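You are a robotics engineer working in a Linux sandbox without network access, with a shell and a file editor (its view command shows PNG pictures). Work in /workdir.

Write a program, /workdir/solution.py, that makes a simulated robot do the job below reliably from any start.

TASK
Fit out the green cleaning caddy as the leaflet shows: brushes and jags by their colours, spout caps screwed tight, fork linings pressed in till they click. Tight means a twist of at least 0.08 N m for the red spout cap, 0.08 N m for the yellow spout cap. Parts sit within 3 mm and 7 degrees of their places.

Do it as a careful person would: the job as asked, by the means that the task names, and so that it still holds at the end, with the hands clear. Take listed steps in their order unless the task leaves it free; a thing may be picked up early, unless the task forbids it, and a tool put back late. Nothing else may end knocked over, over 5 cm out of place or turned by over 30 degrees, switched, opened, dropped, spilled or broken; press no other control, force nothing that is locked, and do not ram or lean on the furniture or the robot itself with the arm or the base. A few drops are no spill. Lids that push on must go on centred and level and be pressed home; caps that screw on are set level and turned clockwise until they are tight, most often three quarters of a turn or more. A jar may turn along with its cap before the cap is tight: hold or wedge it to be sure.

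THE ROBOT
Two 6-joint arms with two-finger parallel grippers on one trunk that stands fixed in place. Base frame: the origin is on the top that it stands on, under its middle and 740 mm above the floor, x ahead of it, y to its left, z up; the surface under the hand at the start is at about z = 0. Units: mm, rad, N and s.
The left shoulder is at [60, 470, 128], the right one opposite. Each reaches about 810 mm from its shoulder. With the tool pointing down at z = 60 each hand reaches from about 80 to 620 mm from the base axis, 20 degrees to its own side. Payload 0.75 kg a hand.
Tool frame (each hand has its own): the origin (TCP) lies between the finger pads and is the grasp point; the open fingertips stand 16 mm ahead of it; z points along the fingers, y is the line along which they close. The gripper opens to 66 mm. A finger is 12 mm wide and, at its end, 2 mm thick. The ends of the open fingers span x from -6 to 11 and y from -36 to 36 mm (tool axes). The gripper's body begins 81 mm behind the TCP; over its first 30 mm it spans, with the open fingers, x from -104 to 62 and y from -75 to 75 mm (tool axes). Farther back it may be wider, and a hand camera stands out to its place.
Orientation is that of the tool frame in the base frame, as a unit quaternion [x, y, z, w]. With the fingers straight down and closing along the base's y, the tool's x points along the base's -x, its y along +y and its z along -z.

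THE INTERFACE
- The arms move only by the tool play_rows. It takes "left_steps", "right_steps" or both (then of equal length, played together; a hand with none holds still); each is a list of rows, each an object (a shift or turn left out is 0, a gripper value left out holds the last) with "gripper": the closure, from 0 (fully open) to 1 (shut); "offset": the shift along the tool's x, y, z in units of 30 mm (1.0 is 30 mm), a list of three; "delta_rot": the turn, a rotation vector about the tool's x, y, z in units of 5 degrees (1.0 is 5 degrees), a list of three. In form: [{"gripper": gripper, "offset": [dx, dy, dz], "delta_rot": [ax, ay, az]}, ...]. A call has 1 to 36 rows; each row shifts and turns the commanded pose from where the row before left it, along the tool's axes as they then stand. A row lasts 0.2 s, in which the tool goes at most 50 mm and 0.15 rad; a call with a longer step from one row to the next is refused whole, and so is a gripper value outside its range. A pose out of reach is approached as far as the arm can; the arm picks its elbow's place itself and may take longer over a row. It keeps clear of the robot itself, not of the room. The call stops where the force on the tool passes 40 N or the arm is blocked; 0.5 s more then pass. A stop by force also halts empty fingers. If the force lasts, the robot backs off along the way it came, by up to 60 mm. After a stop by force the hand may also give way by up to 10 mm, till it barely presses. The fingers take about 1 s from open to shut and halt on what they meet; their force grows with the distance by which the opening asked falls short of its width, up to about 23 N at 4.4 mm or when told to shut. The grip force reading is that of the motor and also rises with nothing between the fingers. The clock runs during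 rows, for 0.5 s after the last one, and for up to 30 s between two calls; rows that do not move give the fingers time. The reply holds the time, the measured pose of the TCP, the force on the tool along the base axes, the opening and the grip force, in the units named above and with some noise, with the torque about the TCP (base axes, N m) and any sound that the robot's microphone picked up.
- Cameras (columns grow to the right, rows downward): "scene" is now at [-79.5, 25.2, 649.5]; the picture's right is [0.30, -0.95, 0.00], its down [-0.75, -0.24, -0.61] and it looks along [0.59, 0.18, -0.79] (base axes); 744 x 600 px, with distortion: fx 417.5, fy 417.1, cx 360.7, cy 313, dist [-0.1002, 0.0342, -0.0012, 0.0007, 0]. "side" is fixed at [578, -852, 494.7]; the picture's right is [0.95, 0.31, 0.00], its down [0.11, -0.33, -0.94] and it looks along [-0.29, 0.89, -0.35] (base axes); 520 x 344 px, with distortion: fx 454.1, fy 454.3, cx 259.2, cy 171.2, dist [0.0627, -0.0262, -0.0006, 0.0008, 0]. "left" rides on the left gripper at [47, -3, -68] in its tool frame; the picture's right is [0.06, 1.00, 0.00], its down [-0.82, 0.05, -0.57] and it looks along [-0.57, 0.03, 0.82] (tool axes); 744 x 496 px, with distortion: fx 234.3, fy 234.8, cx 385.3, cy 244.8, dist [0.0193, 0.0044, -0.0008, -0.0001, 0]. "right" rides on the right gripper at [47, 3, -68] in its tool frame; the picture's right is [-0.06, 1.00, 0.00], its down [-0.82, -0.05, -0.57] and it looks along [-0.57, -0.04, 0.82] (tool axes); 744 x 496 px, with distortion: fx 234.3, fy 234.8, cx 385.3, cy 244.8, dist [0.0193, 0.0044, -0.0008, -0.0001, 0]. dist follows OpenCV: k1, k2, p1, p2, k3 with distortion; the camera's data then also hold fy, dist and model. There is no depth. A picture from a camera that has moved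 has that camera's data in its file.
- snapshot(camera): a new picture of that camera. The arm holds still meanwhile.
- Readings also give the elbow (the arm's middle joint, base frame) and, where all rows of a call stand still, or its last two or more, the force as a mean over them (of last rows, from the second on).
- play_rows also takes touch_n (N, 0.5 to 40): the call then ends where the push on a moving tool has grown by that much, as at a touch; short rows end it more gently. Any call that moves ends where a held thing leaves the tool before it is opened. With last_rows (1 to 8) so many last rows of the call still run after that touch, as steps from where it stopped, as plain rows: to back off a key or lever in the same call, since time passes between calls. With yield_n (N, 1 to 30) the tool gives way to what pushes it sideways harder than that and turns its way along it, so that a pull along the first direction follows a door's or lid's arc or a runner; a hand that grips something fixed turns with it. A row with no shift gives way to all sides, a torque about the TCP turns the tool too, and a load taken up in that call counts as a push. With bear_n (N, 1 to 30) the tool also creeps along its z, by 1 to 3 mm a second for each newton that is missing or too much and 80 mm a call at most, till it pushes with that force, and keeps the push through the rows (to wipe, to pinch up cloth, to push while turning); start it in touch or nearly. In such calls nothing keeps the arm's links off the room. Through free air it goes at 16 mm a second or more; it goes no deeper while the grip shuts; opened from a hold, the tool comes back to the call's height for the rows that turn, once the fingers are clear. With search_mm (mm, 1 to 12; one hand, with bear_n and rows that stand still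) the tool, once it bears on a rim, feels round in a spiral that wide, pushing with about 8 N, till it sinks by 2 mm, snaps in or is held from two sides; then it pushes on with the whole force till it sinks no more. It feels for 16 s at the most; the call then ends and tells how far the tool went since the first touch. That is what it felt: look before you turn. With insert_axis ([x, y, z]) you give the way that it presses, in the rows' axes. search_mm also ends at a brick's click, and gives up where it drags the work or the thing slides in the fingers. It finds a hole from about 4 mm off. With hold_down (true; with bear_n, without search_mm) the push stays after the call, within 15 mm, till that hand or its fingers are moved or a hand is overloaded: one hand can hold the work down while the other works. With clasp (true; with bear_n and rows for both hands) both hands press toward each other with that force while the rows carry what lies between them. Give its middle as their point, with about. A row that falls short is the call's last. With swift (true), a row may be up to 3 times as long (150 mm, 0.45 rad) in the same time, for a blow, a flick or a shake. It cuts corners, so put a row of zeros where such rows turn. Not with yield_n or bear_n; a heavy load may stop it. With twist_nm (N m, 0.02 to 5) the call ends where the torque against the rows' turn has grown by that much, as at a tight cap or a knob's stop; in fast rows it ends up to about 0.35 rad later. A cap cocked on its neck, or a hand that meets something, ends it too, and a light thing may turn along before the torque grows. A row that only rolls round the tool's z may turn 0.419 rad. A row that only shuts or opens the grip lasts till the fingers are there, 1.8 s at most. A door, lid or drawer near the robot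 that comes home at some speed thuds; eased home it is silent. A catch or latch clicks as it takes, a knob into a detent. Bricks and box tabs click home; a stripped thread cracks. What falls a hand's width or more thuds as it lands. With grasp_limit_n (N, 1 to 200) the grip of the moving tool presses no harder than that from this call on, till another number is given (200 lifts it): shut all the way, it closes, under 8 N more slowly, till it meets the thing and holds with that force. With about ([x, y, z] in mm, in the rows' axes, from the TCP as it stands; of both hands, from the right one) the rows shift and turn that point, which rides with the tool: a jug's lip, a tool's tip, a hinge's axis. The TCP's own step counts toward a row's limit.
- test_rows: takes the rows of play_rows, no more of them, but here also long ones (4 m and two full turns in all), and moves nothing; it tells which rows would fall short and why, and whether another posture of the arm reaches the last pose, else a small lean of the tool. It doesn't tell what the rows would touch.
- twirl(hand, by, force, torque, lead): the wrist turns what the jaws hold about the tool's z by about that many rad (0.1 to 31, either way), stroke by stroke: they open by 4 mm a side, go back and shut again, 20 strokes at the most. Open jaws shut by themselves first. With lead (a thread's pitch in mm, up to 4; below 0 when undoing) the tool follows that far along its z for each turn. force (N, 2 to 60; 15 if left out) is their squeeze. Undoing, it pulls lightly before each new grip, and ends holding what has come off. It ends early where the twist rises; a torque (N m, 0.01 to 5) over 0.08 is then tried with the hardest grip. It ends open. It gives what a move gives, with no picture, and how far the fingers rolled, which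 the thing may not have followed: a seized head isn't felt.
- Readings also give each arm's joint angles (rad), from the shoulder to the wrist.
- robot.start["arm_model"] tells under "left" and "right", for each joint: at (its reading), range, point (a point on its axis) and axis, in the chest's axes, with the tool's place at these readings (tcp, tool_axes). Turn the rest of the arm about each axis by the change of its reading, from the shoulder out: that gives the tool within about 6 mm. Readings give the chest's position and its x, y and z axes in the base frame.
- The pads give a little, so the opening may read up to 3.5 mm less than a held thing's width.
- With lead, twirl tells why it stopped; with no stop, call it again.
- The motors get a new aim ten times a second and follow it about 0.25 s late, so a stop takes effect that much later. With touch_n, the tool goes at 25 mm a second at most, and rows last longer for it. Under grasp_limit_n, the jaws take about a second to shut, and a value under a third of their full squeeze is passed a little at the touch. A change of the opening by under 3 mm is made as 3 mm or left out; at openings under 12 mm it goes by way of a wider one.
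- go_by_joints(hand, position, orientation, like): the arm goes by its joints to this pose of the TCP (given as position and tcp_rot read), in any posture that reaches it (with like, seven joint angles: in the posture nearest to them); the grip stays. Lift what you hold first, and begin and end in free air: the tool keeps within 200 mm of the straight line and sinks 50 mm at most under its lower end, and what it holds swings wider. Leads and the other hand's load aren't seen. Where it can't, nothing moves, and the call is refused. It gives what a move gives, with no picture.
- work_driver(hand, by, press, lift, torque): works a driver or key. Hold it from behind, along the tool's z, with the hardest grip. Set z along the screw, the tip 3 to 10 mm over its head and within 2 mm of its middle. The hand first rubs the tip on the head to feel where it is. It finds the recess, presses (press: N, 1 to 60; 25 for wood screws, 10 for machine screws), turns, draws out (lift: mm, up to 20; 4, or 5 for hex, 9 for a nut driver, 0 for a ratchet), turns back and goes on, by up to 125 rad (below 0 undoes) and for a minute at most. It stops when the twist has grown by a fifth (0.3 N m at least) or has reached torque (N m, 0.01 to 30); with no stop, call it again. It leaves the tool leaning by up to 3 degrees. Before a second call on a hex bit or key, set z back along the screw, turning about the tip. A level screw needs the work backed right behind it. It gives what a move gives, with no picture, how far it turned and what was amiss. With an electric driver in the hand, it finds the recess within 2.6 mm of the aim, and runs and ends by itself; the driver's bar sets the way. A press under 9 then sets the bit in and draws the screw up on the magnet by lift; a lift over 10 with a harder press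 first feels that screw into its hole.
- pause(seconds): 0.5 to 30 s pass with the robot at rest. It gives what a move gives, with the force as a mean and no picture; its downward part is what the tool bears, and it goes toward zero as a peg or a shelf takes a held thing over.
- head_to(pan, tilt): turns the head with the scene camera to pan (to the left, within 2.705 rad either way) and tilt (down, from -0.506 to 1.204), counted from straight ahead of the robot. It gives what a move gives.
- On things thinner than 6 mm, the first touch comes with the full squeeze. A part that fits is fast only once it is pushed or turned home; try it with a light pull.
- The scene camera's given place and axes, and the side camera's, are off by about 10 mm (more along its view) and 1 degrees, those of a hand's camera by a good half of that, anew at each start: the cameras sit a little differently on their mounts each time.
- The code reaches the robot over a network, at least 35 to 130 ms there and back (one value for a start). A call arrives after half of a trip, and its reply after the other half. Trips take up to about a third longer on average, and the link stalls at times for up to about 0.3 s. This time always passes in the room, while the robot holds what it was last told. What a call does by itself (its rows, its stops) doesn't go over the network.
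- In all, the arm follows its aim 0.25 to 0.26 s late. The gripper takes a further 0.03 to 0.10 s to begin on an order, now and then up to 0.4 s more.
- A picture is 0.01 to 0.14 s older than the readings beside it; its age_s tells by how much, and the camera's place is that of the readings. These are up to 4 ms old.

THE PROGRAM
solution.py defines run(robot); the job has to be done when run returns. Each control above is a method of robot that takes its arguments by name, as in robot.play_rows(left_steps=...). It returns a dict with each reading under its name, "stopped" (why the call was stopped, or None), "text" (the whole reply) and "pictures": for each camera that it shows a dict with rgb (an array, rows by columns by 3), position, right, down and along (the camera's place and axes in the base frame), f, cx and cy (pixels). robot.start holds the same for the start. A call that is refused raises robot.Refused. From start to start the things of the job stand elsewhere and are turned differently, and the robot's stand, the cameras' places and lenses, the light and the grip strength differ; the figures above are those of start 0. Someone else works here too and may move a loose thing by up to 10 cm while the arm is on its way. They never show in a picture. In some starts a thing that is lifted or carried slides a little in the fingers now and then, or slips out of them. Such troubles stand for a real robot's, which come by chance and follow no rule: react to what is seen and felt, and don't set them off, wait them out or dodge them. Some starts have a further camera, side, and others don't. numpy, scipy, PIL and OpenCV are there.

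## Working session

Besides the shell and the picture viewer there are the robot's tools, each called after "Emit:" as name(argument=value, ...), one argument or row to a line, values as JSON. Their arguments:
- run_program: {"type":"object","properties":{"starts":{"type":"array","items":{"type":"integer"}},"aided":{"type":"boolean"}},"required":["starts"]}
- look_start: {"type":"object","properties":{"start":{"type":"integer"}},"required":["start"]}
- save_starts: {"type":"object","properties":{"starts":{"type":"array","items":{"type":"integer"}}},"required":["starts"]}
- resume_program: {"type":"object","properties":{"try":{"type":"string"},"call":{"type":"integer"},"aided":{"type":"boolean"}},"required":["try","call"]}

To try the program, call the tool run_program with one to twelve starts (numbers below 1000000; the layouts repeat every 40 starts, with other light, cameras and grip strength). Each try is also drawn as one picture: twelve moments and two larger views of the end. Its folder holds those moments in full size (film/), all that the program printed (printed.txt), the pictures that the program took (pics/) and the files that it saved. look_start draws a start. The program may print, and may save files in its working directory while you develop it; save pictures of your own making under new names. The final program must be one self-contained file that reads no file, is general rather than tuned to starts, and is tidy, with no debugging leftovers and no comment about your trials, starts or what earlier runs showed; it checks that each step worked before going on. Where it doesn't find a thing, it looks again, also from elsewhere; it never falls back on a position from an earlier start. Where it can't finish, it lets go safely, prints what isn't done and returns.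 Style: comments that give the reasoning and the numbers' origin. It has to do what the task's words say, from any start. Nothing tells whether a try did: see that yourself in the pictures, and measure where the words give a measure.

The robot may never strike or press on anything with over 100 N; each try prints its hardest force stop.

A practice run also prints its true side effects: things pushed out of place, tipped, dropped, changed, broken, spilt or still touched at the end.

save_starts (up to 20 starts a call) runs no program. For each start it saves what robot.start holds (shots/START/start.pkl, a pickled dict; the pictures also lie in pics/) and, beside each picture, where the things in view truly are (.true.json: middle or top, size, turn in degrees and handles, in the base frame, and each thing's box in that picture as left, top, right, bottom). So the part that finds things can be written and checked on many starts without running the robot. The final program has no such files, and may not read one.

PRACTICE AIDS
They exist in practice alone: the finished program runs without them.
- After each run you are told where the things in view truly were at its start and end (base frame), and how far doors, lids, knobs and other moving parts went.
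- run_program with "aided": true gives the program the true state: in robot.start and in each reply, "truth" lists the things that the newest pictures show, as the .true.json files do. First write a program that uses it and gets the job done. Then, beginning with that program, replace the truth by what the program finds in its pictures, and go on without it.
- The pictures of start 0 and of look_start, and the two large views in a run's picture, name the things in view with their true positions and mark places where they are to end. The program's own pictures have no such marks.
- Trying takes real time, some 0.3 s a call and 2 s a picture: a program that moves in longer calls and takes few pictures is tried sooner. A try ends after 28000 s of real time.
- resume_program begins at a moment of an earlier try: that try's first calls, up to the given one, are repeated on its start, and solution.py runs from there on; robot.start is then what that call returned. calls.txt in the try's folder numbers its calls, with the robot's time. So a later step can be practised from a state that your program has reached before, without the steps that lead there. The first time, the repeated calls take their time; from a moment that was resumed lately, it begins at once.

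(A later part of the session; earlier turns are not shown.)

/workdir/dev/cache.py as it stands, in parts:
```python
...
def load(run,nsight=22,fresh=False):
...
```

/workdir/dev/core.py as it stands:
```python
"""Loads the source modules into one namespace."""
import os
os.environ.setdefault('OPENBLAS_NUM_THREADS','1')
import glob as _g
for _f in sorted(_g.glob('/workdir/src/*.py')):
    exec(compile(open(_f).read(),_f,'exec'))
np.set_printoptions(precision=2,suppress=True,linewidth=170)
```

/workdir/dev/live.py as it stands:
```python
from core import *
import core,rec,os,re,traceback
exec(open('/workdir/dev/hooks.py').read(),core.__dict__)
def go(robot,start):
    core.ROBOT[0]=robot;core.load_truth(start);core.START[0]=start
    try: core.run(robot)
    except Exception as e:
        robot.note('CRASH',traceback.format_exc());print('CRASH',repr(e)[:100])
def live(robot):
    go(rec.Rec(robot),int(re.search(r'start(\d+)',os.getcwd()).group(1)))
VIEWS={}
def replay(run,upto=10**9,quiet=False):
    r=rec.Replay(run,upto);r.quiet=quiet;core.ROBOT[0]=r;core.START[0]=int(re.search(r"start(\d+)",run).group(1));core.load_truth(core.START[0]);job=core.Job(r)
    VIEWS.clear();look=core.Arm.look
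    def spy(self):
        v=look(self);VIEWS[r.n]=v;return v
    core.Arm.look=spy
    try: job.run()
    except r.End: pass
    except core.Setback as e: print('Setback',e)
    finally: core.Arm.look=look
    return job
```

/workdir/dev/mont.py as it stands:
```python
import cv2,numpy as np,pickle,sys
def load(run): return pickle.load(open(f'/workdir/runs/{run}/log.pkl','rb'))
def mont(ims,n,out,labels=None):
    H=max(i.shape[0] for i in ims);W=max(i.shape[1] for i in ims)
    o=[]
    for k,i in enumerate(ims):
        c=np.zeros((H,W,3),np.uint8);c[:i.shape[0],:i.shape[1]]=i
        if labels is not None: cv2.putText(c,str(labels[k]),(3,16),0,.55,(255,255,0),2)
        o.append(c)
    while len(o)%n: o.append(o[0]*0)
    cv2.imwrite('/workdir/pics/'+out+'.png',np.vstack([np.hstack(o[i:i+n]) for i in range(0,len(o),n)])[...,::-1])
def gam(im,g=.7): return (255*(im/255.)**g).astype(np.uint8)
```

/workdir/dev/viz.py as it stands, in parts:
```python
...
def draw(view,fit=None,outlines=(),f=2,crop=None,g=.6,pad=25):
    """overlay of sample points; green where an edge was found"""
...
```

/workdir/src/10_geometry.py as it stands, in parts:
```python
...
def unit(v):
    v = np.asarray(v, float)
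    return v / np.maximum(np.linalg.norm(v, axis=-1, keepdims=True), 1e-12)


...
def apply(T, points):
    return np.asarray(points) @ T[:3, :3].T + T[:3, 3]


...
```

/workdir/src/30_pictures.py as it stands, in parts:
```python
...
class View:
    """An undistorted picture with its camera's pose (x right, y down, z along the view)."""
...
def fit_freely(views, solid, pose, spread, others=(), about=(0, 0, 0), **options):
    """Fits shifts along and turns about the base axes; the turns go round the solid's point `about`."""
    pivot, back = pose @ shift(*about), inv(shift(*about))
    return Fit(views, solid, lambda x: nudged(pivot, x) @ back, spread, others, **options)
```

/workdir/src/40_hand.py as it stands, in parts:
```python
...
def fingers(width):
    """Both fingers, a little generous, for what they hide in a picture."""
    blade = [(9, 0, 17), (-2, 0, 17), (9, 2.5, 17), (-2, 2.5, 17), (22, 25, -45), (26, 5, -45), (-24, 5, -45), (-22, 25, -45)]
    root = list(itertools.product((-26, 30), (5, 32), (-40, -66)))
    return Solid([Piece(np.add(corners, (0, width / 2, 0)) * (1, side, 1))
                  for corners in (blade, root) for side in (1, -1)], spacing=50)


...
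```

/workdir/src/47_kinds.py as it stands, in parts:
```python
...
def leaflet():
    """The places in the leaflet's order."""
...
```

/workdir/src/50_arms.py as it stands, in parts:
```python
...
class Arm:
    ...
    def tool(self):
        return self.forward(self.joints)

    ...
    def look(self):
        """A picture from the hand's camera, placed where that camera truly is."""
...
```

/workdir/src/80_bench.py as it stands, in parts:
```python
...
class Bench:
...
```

```bash
cd /workdir/dev && cat > dump.py <<'EOF'
"""replays a run and stores each later view with what was known then"""
import live,core,pickle,sys,cv2,numpy as np
def dump(run):
    out=[];look=core.Bench.look
    def spy(self,arm,about=()):
        v=look(self,arm,about)
        if self.world.surveyed:
            out.append(dict(k=self.robot.n,hand=arm.hand,png=cv2.imencode('.png',v.rgb)[1],f=v.f,centre=v.centre,camera=v.camera,q=v.q,tool=arm.tool,width=arm.width,mount=arm.mount,trim=arm.trim,
              held=arm.held and arm.held.kind.name,grip=arm.grip,about=[p.kind.name for p in about],parts=[(p.kind.name,p.pose,p.place and p.place.name) for p in self.world.parts],caddy=self.world.caddy,truth=self.robot.truth))
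        return v
    core.Bench.look=spy
    try: live.replay(run,quiet=True)
    finally: core.Bench.look=look
    pickle.dump(out,open(f'/workdir/dev/cache/{run}.views','wb'));print(run,len(out))
for r in sys.argv[1:]: dump(r)
EOF
cat > vw.py <<'EOF'
from viz import *
import types
KINDS={p.kind.name:p.kind for p in leaflet()}
def views(run,test=lambda d:True):
    A={h:types.SimpleNamespace(hand=h) for h in HANDS}
    for d in pickle.load(open(f'/workdir/dev/cache/{run}.views','rb')):
        if not test(d): continue
        v=View.__new__(View);v.rgb=cv2.imdecode(d['png'],1);v.size=v.rgb.shape[1::-1];v.valid=np.zeros(v.rgb.shape[:2],bool);v.valid[8:-8,8:-8]=1
        v.__dict__.update({k:x for k,x in d.items() if k!='png'});v.arm=A[d['hand']];v.blockers=[(fingers(round(v.width)),inv(v.mount))];v.run=run
        yield v
def pose_in(v,name):
    if v.held==name: return v.tool@v.grip
    L=[P for n,P,_ in v.parts if n==name and P is not None]
    return min(L,key=lambda P:np.linalg.norm(P[:3,3]-v.tool[:3,3])) if L else None
def others(v,name=None):
    P0=pose_in(v,name) if name else None
    return [(KINDS[n].solid,P) for n,P,_ in v.parts if P is not None and P is not P0]+([(KINDS[v.held].solid,v.tool@v.grip)] if v.held and v.held!=name else [])
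EOF
(python3 dump.py 012_start0 012_start4 012_start9 012_start5 & python3 dump.py 012_start15 012_start20 012_start31 012_start37 012_start32; wait) 2>&1 | tail -12
cat > g1.py <<'EOF'
from vw import *
ims=[];L=[]
name=sys.argv[1];K=KINDS[name];C=[]
for run in sys.argv[2:]:
    for v in views('012_start'+run,lambda d:name in d['about'] or d['held']==name):
        P=pose_in(v,name)
        if P is None: continue
        c=apply(P,K.solid.centre);side=abs(unit(v.eye-c)@P[:3,2]);C.append((side+np.linalg.norm(v.eye-c)/600,v,P))
for s,v,P in sorted(C,key=lambda c:c[0])[:10]:
    fit=fit_freely([v],K.solid,P,(1,1,1,.02,.02,.02),others(v,name)+[(CADDY,v.caddy)]);ims.append(draw(v,fit,f=300,crop='auto',pad=12));L.append('%s %d %.2f'%(v.run[9:],v.k,fit.support))
mont(ims,5,'a',L)
EOF
python3 g1.py "brass guide" 0 4 9
```

```text
Not done: ['solvent bottle', 'oil bottle', 'red cap', 'yellow cap']
012_start5 40
Not done: ['solvent bottle', 'oil bottle', 'red cap', 'yellow cap']
012_start15 51
Not done: ['oil bottle', 'yellow cap']
012_start20 40
Setback there is no clear way
012_start31 29
Not done: ['rod handle', 'right fork', 'right lining']
012_start37 63
Not done: []
012_start32 33
```

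View /workdir/pics/a.png

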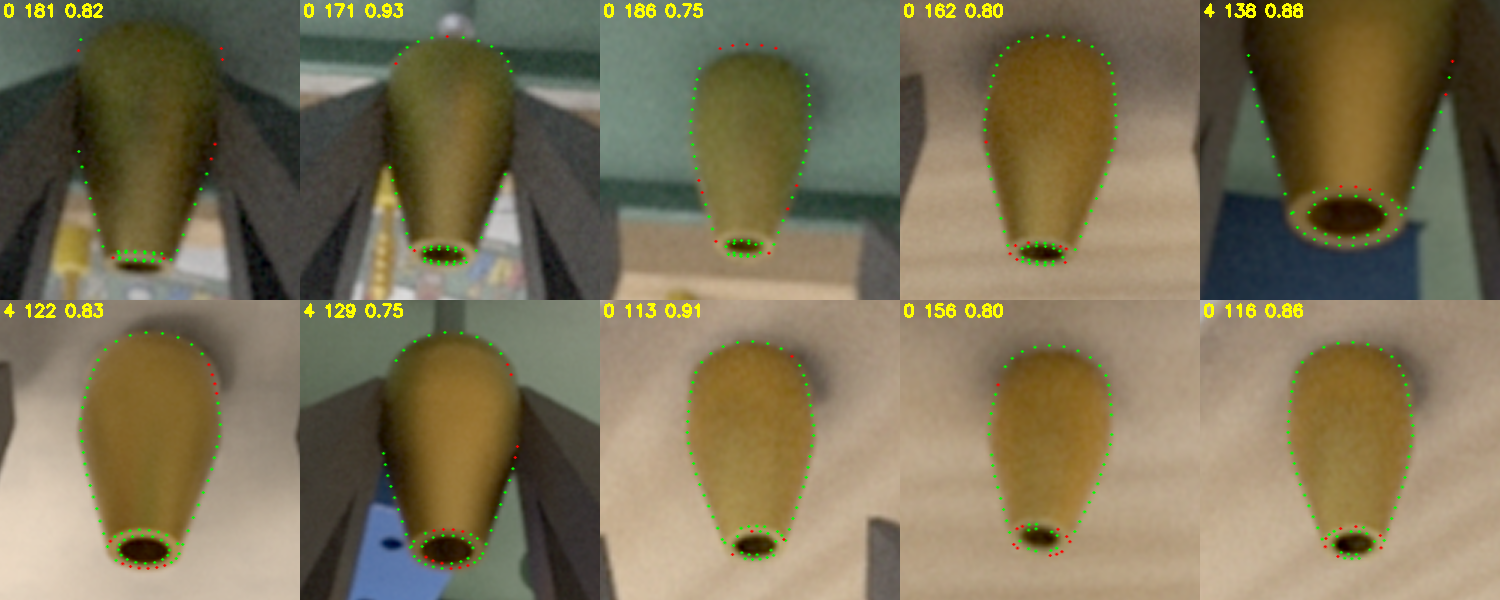

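```bash
cd /workdir && wc -l src/*.py dev/*.py && cat src/10_geometry.py src/45_models.py src/47_kinds.py
```

```text
   305 src/10_geometry.py
    82 src/20_kinematics.py
   284 src/30_pictures.py
    42 src/40_hand.py
   108 src/45_models.py
   134 src/47_kinds.py
   209 src/50_arms.py
   104 src/55_survey.py
   272 src/60_world.py
   275 src/70_planning.py
   143 src/80_bench.py
   217 src/90_job.py
    40 dev/bundle.py
    17 dev/cache.py
    21 dev/cad2.py
    49 dev/caddy.py
    22 dev/cal5.py
    16 dev/cal6.py
    30 dev/cal7.py
    40 dev/cols.py
     9 dev/cols2.py
     7 dev/core.py
    12 dev/d1.py
    13 dev/d2.py
    19 dev/d3.py
    14 dev/d4.py
    15 dev/dump.py
     6 dev/ed.py
    32 dev/ex.py
    22 dev/fing2.py
    38 dev/fing3.py
    26 dev/fingers.py
    13 dev/fr.py
    18 dev/fr2.py
    26 dev/fr3.py
     7 dev/fr4.py
    10 dev/fr5.py
    13 dev/fx.py
    11 dev/g1.py
    34 dev/hooks.py
    18 dev/kin0.py
    25 dev/kin1.py
    22 dev/live.py
    12 dev/mont.py
    17 dev/plot.py
    30 dev/probe.py
    23 dev/r3.py
    50 dev/rec.py
    80 dev/shapes.py
    34 dev/shapes2.py
    18 dev/shapes3.py
     8 dev/t1.py
    45 dev/t2.py
    11 dev/tab.py
    18 dev/tr.py
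    16 dev/tr2.py
    16 dev/tr3.py
     8 dev/v8.py
    34 dev/viz.py
    17 dev/vw.py
    63 dev/xl.py
  3320 total
import collections
import functools
import itertools
import re

import cv2
import numpy as np
from scipy.sparse.csgraph import dijkstra
from scipy.spatial import ConvexHull
from scipy.spatial.transform import Rotation

cv2.setNumThreads(1)


# ======================================================================================
# Poses (4 x 4 matrices, mm and rad) and solids made of convex pieces
# ======================================================================================

EX, EY, EZ = np.eye(3)
DEG = np.pi / 180


def unit(v):
    v = np.asarray(v, float)
    return v / np.maximum(np.linalg.norm(v, axis=-1, keepdims=True), 1e-12)


def shift(x=0.0, y=0.0, z=0.0):
    T = np.eye(4)
    T[:3, 3] = x, y, z
    return T


def turn(rotvec):
    T = np.eye(4)
    T[:3, :3] = cv2.Rodrigues(np.asarray(rotvec, float))[0]
    return T


def rot_x(angle):
    return turn(EX * angle)


def rot_y(angle):
    return turn(EY * angle)


def rot_z(angle):
    return turn(EZ * angle)


def step(v):
    """The pose for six numbers: a shift and a rotation vector."""
    T = turn(v[3:6])
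    T[:3, 3] = v[:3]
    return T


def unstep(T):
    return np.r_[T[:3, 3], Rotation.from_matrix(T[:3, :3]).as_rotvec()]


def inv(T):
    U = T.copy()
    U[..., :3, :3] = np.swapaxes(T[..., :3, :3], -1, -2)
    U[..., :3, 3:] = -U[..., :3, :3] @ T[..., :3, 3:]
    return U


def apply(T, points):
    return np.asarray(points) @ T[:3, :3].T + T[:3, 3]


def nudged(T, v):
    """T shifted and turned about its own origin, both along the outer frame's axes."""
    U = turn(v[3:6]) @ T
    U[:3, 3] = T[:3, 3] + v[:3]
    return U


def difference(A, B):
    """The six numbers v for which nudged(B, v) is A."""
    return np.r_[A[:3, 3] - B[:3, 3], Rotation.from_matrix(A[:3, :3] @ B[:3, :3].T).as_rotvec()]


def apart(A, B):
    """Distance and angle between two poses."""
    v = difference(A, B)
    return np.linalg.norm(v[:3]), np.linalg.norm(v[3:])


def angle_between(a, b):
    return np.arccos(np.clip(unit(a) @ unit(b), -1, 1))


def swing(a, b):
    """The smallest rotation vector that turns direction a into direction b."""
    return unit(np.cross(a, b)) * angle_between(a, b)


class Piece:
    """A convex body: its corners, its face planes (n, d with n.x + d <= 0 inside) and colour."""

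    def __init__(self, corners, colour=None):
        self.corners = np.asarray(corners, float)
        self.colour = colour
        self.hull = ConvexHull(self.corners)
        _, first = np.unique(np.round(self.hull.equations, 4) + 0.0, axis=0, return_index=True)
        self.planes = self.hull.equations[first]
        self.centre = (self.corners.min(0) + self.corners.max(0)) / 2
        self.radius = np.linalg.norm(self.corners - self.centre, axis=1).max()

    def distance(self, points):
        """Signed distance; near an outer edge it errs on the short, safe side."""
        return (points @ self.planes[:, :3].T + self.planes[:, 3]).max(-1)

    def fences(self):
        """Planes that touch the piece: its faces, and a fan of them round every sharp edge."""
        fans = [unit(n + (m - n) * share) for _, _, n, m in self.edges() if n @ m < 0.8 for share in (0.3, 0.5, 0.7)]
        normals = unit(np.unique(np.round(list(self.planes[:, :3]) + fans, 3) + 0.0, axis=0))
        return np.c_[normals, -(self.corners @ normals.T).max(0)]

    def gap(self, poses, other):
        """The distance to another piece at each of some poses in its frame; never too long."""
        def beyond(fences, corners):
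            return (fences @ corners).min(2).max(1)
        ours, theirs = (np.c_[piece.corners, np.ones(len(piece.corners))].T for piece in (self, other))
        return np.maximum(beyond(other.fences, poses @ ours), beyond(self.fences, inv(poses) @ theirs))

    def hides(self, eye, points, margin):
        """Which sight lines from the eye to the points pass through the piece, grown by margin."""
        near = self.planes[:, :3] @ eye + self.planes[:, 3] - margin
        far = points @ self.planes[:, :3].T + self.planes[:, 3] - margin
        with np.errstate(divide="ignore", invalid="ignore"):
            crossing = near / (near - far)
        enter = np.where(near > 0, np.where(far < 0, crossing, 2.0), 0.0).max(1)
        leave = np.where((near <= 0) & (far > 0), crossing, 1.0).min(1)
        return enter < leave

    def top(self, xy, pose):
        """The height over these places of the piece at a pose; minus infinity beside it."""
        planes = self.planes @ inv(pose)
        up = planes[planes[:, 2] > 0.01]
        z = (-(xy @ up[:, :2].T + up[:, 3]) / up[:, 2]).min(1)
        return np.where((np.c_[xy, z] @ planes[:, :3].T + planes[:, 3]).max(1) < 0.01, z, -np.inf)

    def scatter(self, spacing):
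        """Points spread evenly over the faces, and their normals."""
        a, b, c = self.corners[self.hull.simplices].transpose(1, 0, 2)
        run = np.cumsum(np.linalg.norm(np.cross(b - a, c - a), axis=1) / 2)
        ranks = np.arange(0.5, max(run[-1] / spacing ** 2, 8))
        face = np.searchsorted(run, ranks / (ranks[-1] + 0.5) * run[-1])
        shares = np.outer(ranks, (0.7549, 0.5698)) % 1  # steps by the plastic number never bunch up
        shares = np.where(shares.sum(1, keepdims=True) > 1, 1 - shares, shares)
        return a[face] + shares[:, :1] * (b - a)[face] + shares[:, 1:] * (c - a)[face], self.hull.equations[face, :3]

    def edges(self):
        """Each edge as its two ends and the normals of the two faces that meet in it."""
        normals = self.hull.equations[:, :3]
        for i, neighbours in enumerate(self.hull.neighbors):
            for k, j in enumerate(neighbours):
                if j > i and normals[i] @ normals[j] < 0.9999:
                    a, b = self.corners[np.delete(self.hull.simplices[i], k)]
                    yield a, b, normals[i], normals[j]


def box(xs, ys, zs, colour=None, bevel=0.0):
    corners = np.array(list(itertools.product(xs, ys, zs)), float)
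    if bevel:
        inward = np.sign(corners.mean(0) - corners) * bevel
        corners = np.vstack([corners + inward * keep for keep in 1 - np.eye(3)])
    return Piece(corners, colour)


def prism(outline, ys, colour=None):
    """A convex outline in x and z, drawn out along y."""
    return Piece([(x, y, z) for x, z in outline for y in ys], colour)


def ring(radius, z, at=(0, 0), sides=24):
    angles = np.arange(sides) * 2 * np.pi / sides
    radius = radius * 2 / (1 + np.cos(np.pi / sides))  # as much outside the circle as inside
    return np.c_[at[0] + radius * np.cos(angles), at[1] + radius * np.sin(angles), np.full(sides, z)]


def lathe(profile, colour=None, at=(0, 0), sides=24):
    """A convex profile of (radius, z) turned about the vertical."""
    return Piece(np.vstack([ring(r, z, at, sides) for r, z in profile]), colour)


def rectangle(centre, size, z):
    signs = np.array([(-1, -1), (1, -1), (1, 1), (-1, 1)])
    return np.c_[np.add(centre, signs * np.divide(size, 2)), np.full(4, z)]


class Mark:
    """An outline on a face (a hole's rim, a label) or, with two points, a single line."""

    def __init__(self, points, normal, colour=None):
        self.points, self.normal, self.colour = np.asarray(points, float), unit(normal), colour

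    def covers(self, points):
        sides = np.cross(np.roll(self.points, -1, 0) - self.points, points[:, None] - self.points) @ self.normal
        return (np.abs((points - self.points[0]) @ self.normal) < 0.1) & ((sides > 0).all(1) | (sides < 0).all(1))

    def edges(self):
        count = len(self.points)
        for i in range(count if count > 2 else 1):
            yield self.points[i], self.points[(i + 1) % count], self.normal, self.normal


Edges = collections.namedtuple("Edges", "points spans face1 face2 sharp")


class Solid:
    """Convex pieces and marks, with sample points along every edge that a picture may show.

    An edge shows where it is the outline as seen from the camera. If it is sharp it shows
    between two visible faces too, unless `rounded` says that the real edges are eased.
    """

    def __init__(self, pieces, marks=(), spacing=2.0, rounded=False):
        self.pieces, self.marks = list(pieces), list(marks)
        self.corners = np.vstack([piece.corners for piece in self.pieces])
        self.centre = (self.corners.min(0) + self.corners.max(0)) / 2
        self.radius = np.linalg.norm(self.corners - self.centre, axis=1).max()
        self.spacing, self.rounded = spacing, rounded

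    def edges(self):
        rows = []
        for owner in self.pieces + self.marks:
            is_mark = isinstance(owner, Mark)
            for a, b, n1, n2 in owner.edges():
                length = np.linalg.norm(b - a)
                count = max(1, round(length / self.spacing))
                sharp = is_mark or (n1 @ n2 < 0.6 and not self.rounded)
                rows += [(*(a + (b - a) * (k + 0.5) / count), *((b - a) / count), *n1, *n2, sharp, is_mark)
                         for k in range(count)]
        rows = np.array(rows)
        # A seam where one piece lies against another is no edge of the whole.
        buried = np.zeros(len(rows), bool)
        for face, other in ((6, 9), (9, 6)):
            n, m = rows[:, face:face + 3], rows[:, other:other + 3]
            inward = -unit(m - n * (m * n).sum(1, keepdims=True))
            buried |= self.distance(rows[:, :3] + 0.2 * n + 0.05 * inward) < 0
        rows = rows[~buried | (rows[:, 13] > 0)]
        return Edges(*(part.copy() for part in np.split(rows[:, :12], 4, axis=1)), rows[:, 12] > 0)

    def distance(self, points):
        return np.min([piece.distance(points) for piece in self.pieces], axis=0)

    def skin(self):
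        """Some 600 points on the surface, with their normals and the index of their colour."""
        spacing = np.sqrt(sum(piece.hull.area for piece in self.pieces) / 600)
        scattered = [piece.scatter(spacing) for piece in self.pieces]
        colours = np.concatenate([[COLOURS.index(piece.colour)] * len(points) for piece, (points, _) in zip(self.pieces, scattered)])
        points, normals = map(np.vstack, zip(*scattered))
        for mark in self.marks:
            if mark.colour:
                colours[mark.covers(points)] = COLOURS.index(mark.colour)
        bare = self.distance(points + 0.3 * normals) > 0
        return points[bare], normals[bare], colours[bare]

    def hides(self, eye, points, margin):
        hidden = np.zeros(len(points), bool)
        rays = unit(points - eye)
        for piece in self.pieces:
            to_centre = piece.centre - eye
            close = to_centre @ to_centre - (rays @ to_centre) ** 2 < (piece.radius + abs(margin)) ** 2
            if close.any():
                hidden[close] |= piece.hides(eye, points[close], margin)
        return hidden

    def seen_from(self, eye):
        """Indices of the edge samples that show from an eye given in the solid's frame."""
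        edges = self.edges
        rays = unit(eye - edges.points)
        a, b = np.einsum("ij,ij->i", rays, edges.face1), np.einsum("ij,ij->i", rays, edges.face2)
        shown = np.flatnonzero((a * b < 0) | (edges.sharp & (np.minimum(a, b) > 0.12)))
        return shown[~self.hides(eye, edges.points[shown], -0.3)]

    def moved(self, pose):
        return Solid([Piece(apply(pose, piece.corners)) for piece in self.pieces])

    def gaps(self, poses, obstacles, cap):
        """For each pose, the least distance to some (solid, pose) pairs; exact only from -1 to cap."""
        gap = np.full(len(poses), float(cap))
        centres = np.array([(*piece.centre, 1) for piece in self.pieces])
        radii = np.array([piece.radius for piece in self.pieces])
        middles = (poses @ np.r_[self.centre, 1])[:, :3]
        for solid, at in obstacles:
            close = np.linalg.norm(middles - apply(at, solid.centre), axis=1) < self.radius + solid.radius + cap
            close = np.flatnonzero(close & (gap > -1))
            local = inv(at) @ poses[close]
            spheres = np.swapaxes(local @ centres.T, 1, 2)[..., :3]
            for other in solid.pieces if len(close) else ():
                least = other.distance(spheres) - radii
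                for k in np.flatnonzero(least.min(0) < cap):
                    near = (least[:, k] < gap[close]) & (gap[close] > -1)
                    if near.any():
                        gap[close[near]] = np.minimum(gap[close[near]], self.pieces[k].gap(local[near], other))
        return gap
# ======================================================================================
# The shapes of the job, fitted to close pictures from the hand cameras. A part's origin is
# the middle of its foot and its z points up when it is in its place.
# ======================================================================================

MAT = 12.0  # the mat's top over the table
DECK = 42.0  # the caddy's deck over the table
END_TOP = 62.1  # the top of the caddy's two end blocks
POCKET_FLOOR = 30.0


def caddy_shape():
    """The caddy in its own frame: origin on the table under its middle, y along it, label at -x."""
    pieces = [box((-72, 72), (-150, 150), (MAT, DECK), "green"), lathe([(2.6, DECK), (2.6, 62.8)], "pale", (42, 45), 12)]
    marks = [rectangle((-32, 75), (57.2, 106.2), DECK), rectangle((-30, -102), (35.2, 35.2), DECK),
             rectangle((38, -40), (45.2, 45.2), DECK), ring(25.6, DECK, (-36, -28), 48), ring(4.4, DECK, (42, 105), 16)]
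    for side in (1, -1):
        pieces.append(box((-74.6, 74.6), (145.3 * side, 178.5 * side), (MAT, END_TOP), "green", bevel=2.35))
        pieces.append(box((70.7 * side, 74.7 * side), (-150, 150), (MAT, 48.6), "green"))
        marks.append(rectangle((0, 162 * side), (70.8, 16.8), END_TOP))
    return Solid(pieces, [Mark(points, EZ) for points in marks], rounded=True)


def block_shape():
    bands = (("blue", -52.5, -17.5), ("yellow", -17.5, 17.5), ("red", 17.5, 52.5))
    marks = [Mark(ring(2.75, 40, (x, y), 12), EZ) for x in (-15, 15) for y in (-35, 0, 35)]
    for y in (-17.5, 17.5):
        marks += [Mark([(-28, y, z), (28, y, z)], EZ * (z - 20)) for z in (0, 40)]
        marks += [Mark([(x, y, 0), (x, y, 40)], EX * x) for x in (-28, 28)]
    return Solid([box((-28, 28), ys, (0, 40), colour) for colour, *ys in bands], marks)


def tin_shape():
    return Solid([lathe([(25, 0), (25, 22)], "pale", sides=36), lathe([(25.1, 22), (25.1, 30)], "blue", sides=36)],
                 [Mark(ring(19.5, 30, sides=36), EZ, "pale")] +
                 [Mark(ring(25.1, 22, sides=36)[[k - 1, k]], rot_z((k - 0.5) * np.pi / 18)[:3, 0]) for k in range(36)])


def guide_shape():
    return Solid([lathe([(8.8, 0), (9.4, 4), (9.8, 10), (8.2, 18), (4.3, 30)], "brass")],
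                 [Mark(ring(3.1, 30, sides=16), EZ, "black"), Mark(ring(3.1, 0, sides=16), -EZ, "black")])


def bottle_shape(colour, half, shoulder, top, label_half, bands):
    """A square bottle with the same bands (colour, from, to) on all four sides."""
    marks = [Mark(ring(7.8, top), EZ)]
    for quarter in range(4):
        R = rot_z(quarter * np.pi / 2)
        for band, low, high in bands:
            corners = [(half, -label_half, low), (half, label_half, low), (half, label_half, high), (half, -label_half, high)]
            marks.append(Mark(apply(R, corners), R[:3, 0], band))
    return Solid([box((-half, half), (-half, half), (0, shoulder), colour, bevel=3.2),
                  lathe([(9.7, shoulder - 1), (9.7, top)], colour)], marks, rounded=True)


def cap_shape(colour):
    return Solid([lathe([(13.35, 0), (13.35, 17.6)], colour), lathe([(6.4, 17.6), (3.85, 22.9)], colour, sides=16),
                  lathe([(3.85, 22.9), (1.85, 40)], colour, sides=12)], [Mark(ring(11, 0), -EZ)])


def rod_shape(colour, neck, neck_top, head, head_top, tip, metal):
    """A jag or a brush: a stem, a coloured collar, a neck and a head."""
    return Solid([lathe([(2.4, 0), (2.4, 14)], "brass", sides=12), lathe([(4.7, 14), (4.7, 26)], colour, sides=16),
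                  lathe([(neck, 26), (neck, neck_top)], "brass", sides=8),
                  lathe([(head, neck_top), (head, head_top), (0.5, tip)], metal, sides=16)], spacing=1.5)


def handle_shape():
    body = [(7.6, 19), (10, 40), (11.6, 60), (11.9, 80), (11.6, 98), (8, 110)]
    return Solid([lathe([(4, 0), (4, 19)], "pale", sides=12), lathe(body, "walnut")])


def fork_shape():
    def plate(*corners):
        return prism([(side * x, z) for x, z in corners for side in (1, -1)], (-8, 8), "black")
    horns = [box((25.9 * side, 42 * side), (-8, 8), (107.7, 140), "black") for side in (1, -1)]
    return Solid([plate((35, 0), (35, 45.5), (26.9, 70)), plate((26.9, 70), (42, 100), (42, 107.7))] + horns)


def lining_shape():
    pieces = []
    for side in (1, -1):
        half = [(0, 8.6), (25.1 * side, 8.6), (25.1 * side, 43.2), (19.1 * side, 43.2), (0, 19.1)]
        pieces += [prism(half, (-12.5, 12.5), "orange"), box((-25.1, 25.1), (9 * side, 12.5 * side), (0, 8.6), "orange")]
    return Solid(pieces)


def leaflet_shape(ys):
    return Solid([prism([(198, 0), (204, 0), (367, 266), (361, 266)], ys)])


CADDY = caddy_shape()
# What stands fast round the caddy, in the caddy's frame: what things may rest on, and the rest.
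TABLE = Solid([box((-420, 440), (-1300, 432), (-60, 0))])
MAT_SHAPE = Solid([box((-113.4, 194), (-429, 428), (0, MAT))])
RACK_SOCKETS = [(145, y, 18.3) for y in range(-140, 141, 56)]  # where the foot of a part in a holder stands
FORK_SOCKETS, HANDLE_SOCKET = [(135, 235, 14.3), (135, 305, 14.3)], (100.5, -395.3, 15.3)
HOLDERS = [Solid([box((134, 156), (-160, 160), (0, 31.5))]), Solid([box((87, 114), (-408.5, -382), (0, 38))]),
           Solid([box((x - 44.5, x + 44.5), (y - 16, y + 16), (0, 38)) for x, y, _ in FORK_SOCKETS])]
LEAFLETS = [leaflet_shape((-215, 215)), leaflet_shape((-1100, -620))]
OTHER_KIT = Solid([box((-120, 200), (-1200, -442), (0, MAT)), box((-110, 190), (-1200, -477), (MAT, 110))])
WALLS = Solid([box((-700, 600), (453, 600), (-50, 900)), box((495, 600), (-1300, 600), (-50, 900))])
UNSEEN = Solid([box((-330, 440), (-470, 432), (0, 100)), box((85, 185), (217, 323), (0, 160)), box((81, 120), (-414, -376), (0, 130))])
# The robot's own head post and the feet of its arms, in the base frame, with the berth that it gives them.
ROBOT_PARTS = [Solid([lathe([(55, 0), (55, 100)], sides=12),
                      Piece(np.vstack([ring(28, 100, sides=12), ring(28, 700, (-90, 0), 12)]))])]
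ROBOT_PARTS += [Solid([lathe([(108, 0), (108, 22)], at=shoulder[:2], sides=12), lathe([(88, 22), (78, 180)], at=shoulder[:2], sides=12)])
                for shoulder in SHOULDER.values()]
# ======================================================================================
# The kinds of part: how they can lie, how they can be held, and where each one belongs
# ======================================================================================

ROUND = 24  # a round part counts as having this many equal turns
UPRIGHT, ON_SIDE, UPSIDE_DOWN, FLAT = np.eye(4), rot_y(90 * DEG), rot_y(180 * DEG), rot_x(90 * DEG)

# The pads meet a part at `point`, closing along `axis`. `pad` is the spot of the pads that
# lies there, in the tool's frame; they carry best at their middle, 6 mm from their ends.
Pinch = collections.namedtuple("Pinch", "point axis width cost pad", defaults=(0.0, (3, 0, 10)))


class Kind:
    """`rests` are the ways it may be found, and `parks` those in which it is safe to put it down.

    `key` is the colour that gives it away; it may stand `sunk` deep in one of the holders' `sockets`.
    """

    def __init__(self, name, solid, symmetry, key, parks, rests, pinches, sockets=(), sunk=0.0, spare=22.0):
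        self.name, self.solid, self.key, self.sockets, self.sunk, self.spare = name, solid, key, sockets, sunk, spare
        self.parks, self.rests, self.pinches = parks, parks + rests, pinches
        self.turns = np.array([rot_z(2 * np.pi * k / symmetry) for k in range(symmetry)])

    def yawed(self, rest):
        """The rest at every 15 degrees of yaw that makes a difference."""
        count = ROUND // len(self.turns) if abs(rest[2, 2]) > 0.99 else ROUND
        return [rot_z(2 * np.pi * k / ROUND) @ rest for k in range(count)]

    def laid(self, orientation, xy, level):
        """The pose with this orientation that has its middle over xy and rests on a level."""
        middle = apply(orientation, self.solid.centre)
        foot = apply(orientation, self.solid.corners)[:, 2].min()
        return shift(xy[0] - middle[0], xy[1] - middle[1], level - foot) @ orientation

    def spun_like(self, pose, other):
        """The pose turned about the part's own axis, as far as its symmetry allows, to be most like another."""
        M, pitch = pose[:3, :3].T @ other[:3, :3], 2 * np.pi / len(self.turns)
        angle = np.arctan2(M[1, 0] - M[0, 1], M[0, 0] + M[1, 1])
        return pose @ rot_z(angle if len(self.turns) == ROUND else round(angle / pitch) * pitch)

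    def key_area(self):
        """The key colour's area in a picture: on average a body shows a quarter of its surface."""
        keyed = self.solid.skin[2] == COLOURS.index(self.key)
        return keyed.sum() / 600 * sum(piece.hull.area for piece in self.solid.pieces) / 4

    def key_heights(self):
        """How high over its support the key colour may show; heights close together count as one."""
        points, _, colours = self.solid.skin
        keyed = points[colours == COLOURS.index(self.key)]
        heights = sorted(np.percentile(apply(self.laid(rest, (0, 0), 0), keyed)[:, 2], 65) for rest in self.rests)
        return heights[:1] + heights[-1:] if heights[-1] - heights[0] > 20 else [np.mean(heights)]

    def grasps(self):
        """Pinches from every 15 degrees round the closing line that leave the hand clear of the part."""
        grasps = []
        for pinch in self.pinches:
            across = turn(swing(EY, pinch.axis)) @ DOWN
            flips = (0, np.pi) if len(self.turns) == 1 or pinch.axis[2] else (0,)  # else a turn of the part does it
            tools = np.array([shift(*pinch.point) @ across @ rot_y(lean) @ rot_z(flip) @ inv(shift(*pinch.pad))
                              for lean in np.arange(24) * 15 * DEG for flip in flips])
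            clear = gripper(pinch.width + 4).gaps(tools, [(self.solid, np.eye(4))], 5) > 0.7
            grasps += [Grasp(tool, pinch) for tool in tools[clear]]
        return grasps


Grasp = collections.namedtuple("Grasp", "tool pinch")  # the tool's pose in the part's frame


def bottle_kind(name, colour, key, half, shoulder, top, label_half, bands):
    pinches = [Pinch((0, 0, shoulder * 0.5), EY, 2 * half), Pinch((0, 0, shoulder * 0.75), EY, 2 * half, 0.2),
               Pinch((0, 0, 12), EY, 2 * half, 2.0), Pinch((0, 0, shoulder - 8), EY, 2 * half, 1.5)]
    pinches += [Pinch((0, 0, top - 6), rot_z(angle * DEG)[:3, 1], 19.4, 3.0) for angle in (0, 30, 60)]
    return Kind(name, bottle_shape(colour, half, shoulder, top, label_half, bands), 4, key, [UPRIGHT, ON_SIDE], [], pinches)


def cap_kind(colour):
    # The second pinch has the cap on the tool's own axis, so that a roll of the wrist screws it.
    pinches = [Pinch((0, 0, 9), EY, 26.7), Pinch((0, 0, 10), EY, 26.7, 0.1, (0, 0, 10))]
    return Kind(colour + " cap", cap_shape(colour), ROUND, colour, [UPRIGHT, ON_SIDE], [rot_y(117 * DEG)], pinches)


def rod_kind(colour, name, head, solid):
    pinches = [Pinch((0, 0, 22.5), EY, 9.4, 0.0, (3, 0, 13)), Pinch((0, 0, 45), EY, 2 * head, 2.0, (3, 0, 13))]
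    return Kind(f"{colour} {name}", solid, ROUND, colour, [rot_y(88 * DEG)], [], pinches, RACK_SOCKETS, 14, spare=14)


BLOCK = Kind("tip block", block_shape(), 1, "yellow", [UPRIGHT, FLAT, inv(FLAT)], [ON_SIDE, inv(ON_SIDE), UPSIDE_DOWN],
             [Pinch((0, 0, 26), EX, 56), Pinch((0, 0, 20), EX, 56, 0.3), Pinch((0, 0, 20), EZ, 40, 0.3),
              Pinch((0, 26, 26), EX, 56, 4.0), Pinch((0, -26, 26), EX, 56, 4.0)])
GUIDE = Kind("brass guide", guide_shape(), ROUND, "brass", [UPRIGHT, rot_y(102 * DEG)], [rot_y(87 * DEG)],
             [Pinch((0, 0, 11), EY, 19.6), Pinch((0, 0, 14), EY, 19.6, 2.0, (3, 0, 14))])
TIN = Kind("patch tin", tin_shape(), ROUND, "blue", [UPRIGHT, ON_SIDE], [UPSIDE_DOWN],
           [Pinch((0, 0, 23), EY, 50.2), Pinch((0, 0, 15), EY, 50, 0.2)])
JAGS = {colour: rod_kind(colour, "jag", head, rod_shape(colour, 2, 36.4, head, 53, 57, "brass"))
        for colour, head in (("red", 2.5), ("yellow", 3.2), ("blue", 4.4))}
BRUSHES = {colour: rod_kind(colour, "brush", head, rod_shape(colour, 0.9, 32, head, 73.5, 75, "copper"))
           for colour, head in (("red", 2.7), ("yellow", 3.5), ("blue", 4.3))}
SOLVENT = bottle_kind("solvent bottle", "brown", "brown", 22, 72.8, 86, 17, (("pale", 30.8, 49.9), ("red", 49.9, 56)))
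OIL = bottle_kind("oil bottle", "pale", "yellow", 17, 66.3, 80, 13, (("yellow", 46.8, 51.5),))
RED_CAP, YELLOW_CAP = cap_kind("red"), cap_kind("yellow")
HANDLE = Kind("rod handle", handle_shape(), ROUND, "walnut", [ON_SIDE], [],
              [Pinch((0, 0, 58), EY, 23), Pinch((0, 0, 75), EY, 23.6, 0.4)], [HANDLE_SOCKET], 22)
FORK = Kind("fork", fork_shape(), 2, "black", [FLAT], [UPRIGHT],
            [Pinch((0, 0, z), EY, 16, (z - 62) / 40) for z in (62, 76, 90)] + [Pinch((0, 0, 70), EX, 54, 1.0)],
            FORK_SOCKETS, 23)
LINING = Kind("fork lining", lining_shape(), 2, "orange", [UPRIGHT, FLAT], [ON_SIDE, UPSIDE_DOWN],
              [Pinch((0, 0, 14), EY, 25), Pinch((0, 0, 21), EX, 50.2), Pinch((0, 0, 32), EX, 50.2, 0.6)])

# A place is a pose in its host's frame. The host is the caddy (None) or the part in an earlier
# place, and `depth` is how far the part travels in it.
Place = collections.namedtuple("Place", "name kind host pose depth fix", defaults=(None,))


def leaflet():
    """The places in the leaflet's order."""
    pocket = DECK - POCKET_FLOOR
    yield Place("tip block", BLOCK, None, shift(-32, 75, POCKET_FLOOR), pocket)
    yield Place("brass guide", GUIDE, None, shift(42, 45, DECK), 20.8)
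    yield Place("patch tin", TIN, None, shift(-36, -28, POCKET_FLOOR), pocket)
    for row, kinds in ((-15, JAGS), (15, BRUSHES)):
        for y, colour in ((35, "red"), (0, "yellow"), (-35, "blue")):
            yield Place(kinds[colour].name, kinds[colour], "tip block", shift(row, y, 26), 14)
    yield Place("solvent bottle", SOLVENT, None, shift(38, -40, POCKET_FLOOR), pocket)
    yield Place("oil bottle", OIL, None, shift(-30, -102, POCKET_FLOOR), pocket)
    yield Place("red cap", RED_CAP, "solvent bottle", shift(0, 0, 76), 10, "screw")
    yield Place("yellow cap", YELLOW_CAP, "oil bottle", shift(0, 0, 70), 10, "screw")
    yield Place("rod handle", HANDLE, None, shift(42, 105, DECK - 19), 19)
    for name, y in (("left fork", 162), ("right fork", -162)):
        yield Place(name, FORK, None, shift(0, y, 22), END_TOP - 22)
    for side in ("left", "right"):
        yield Place(side + " lining", LINING, side + " fork", shift(0, 0, 107.7 - 8.6), 140 - 107.7 + 8.6, "click")
```

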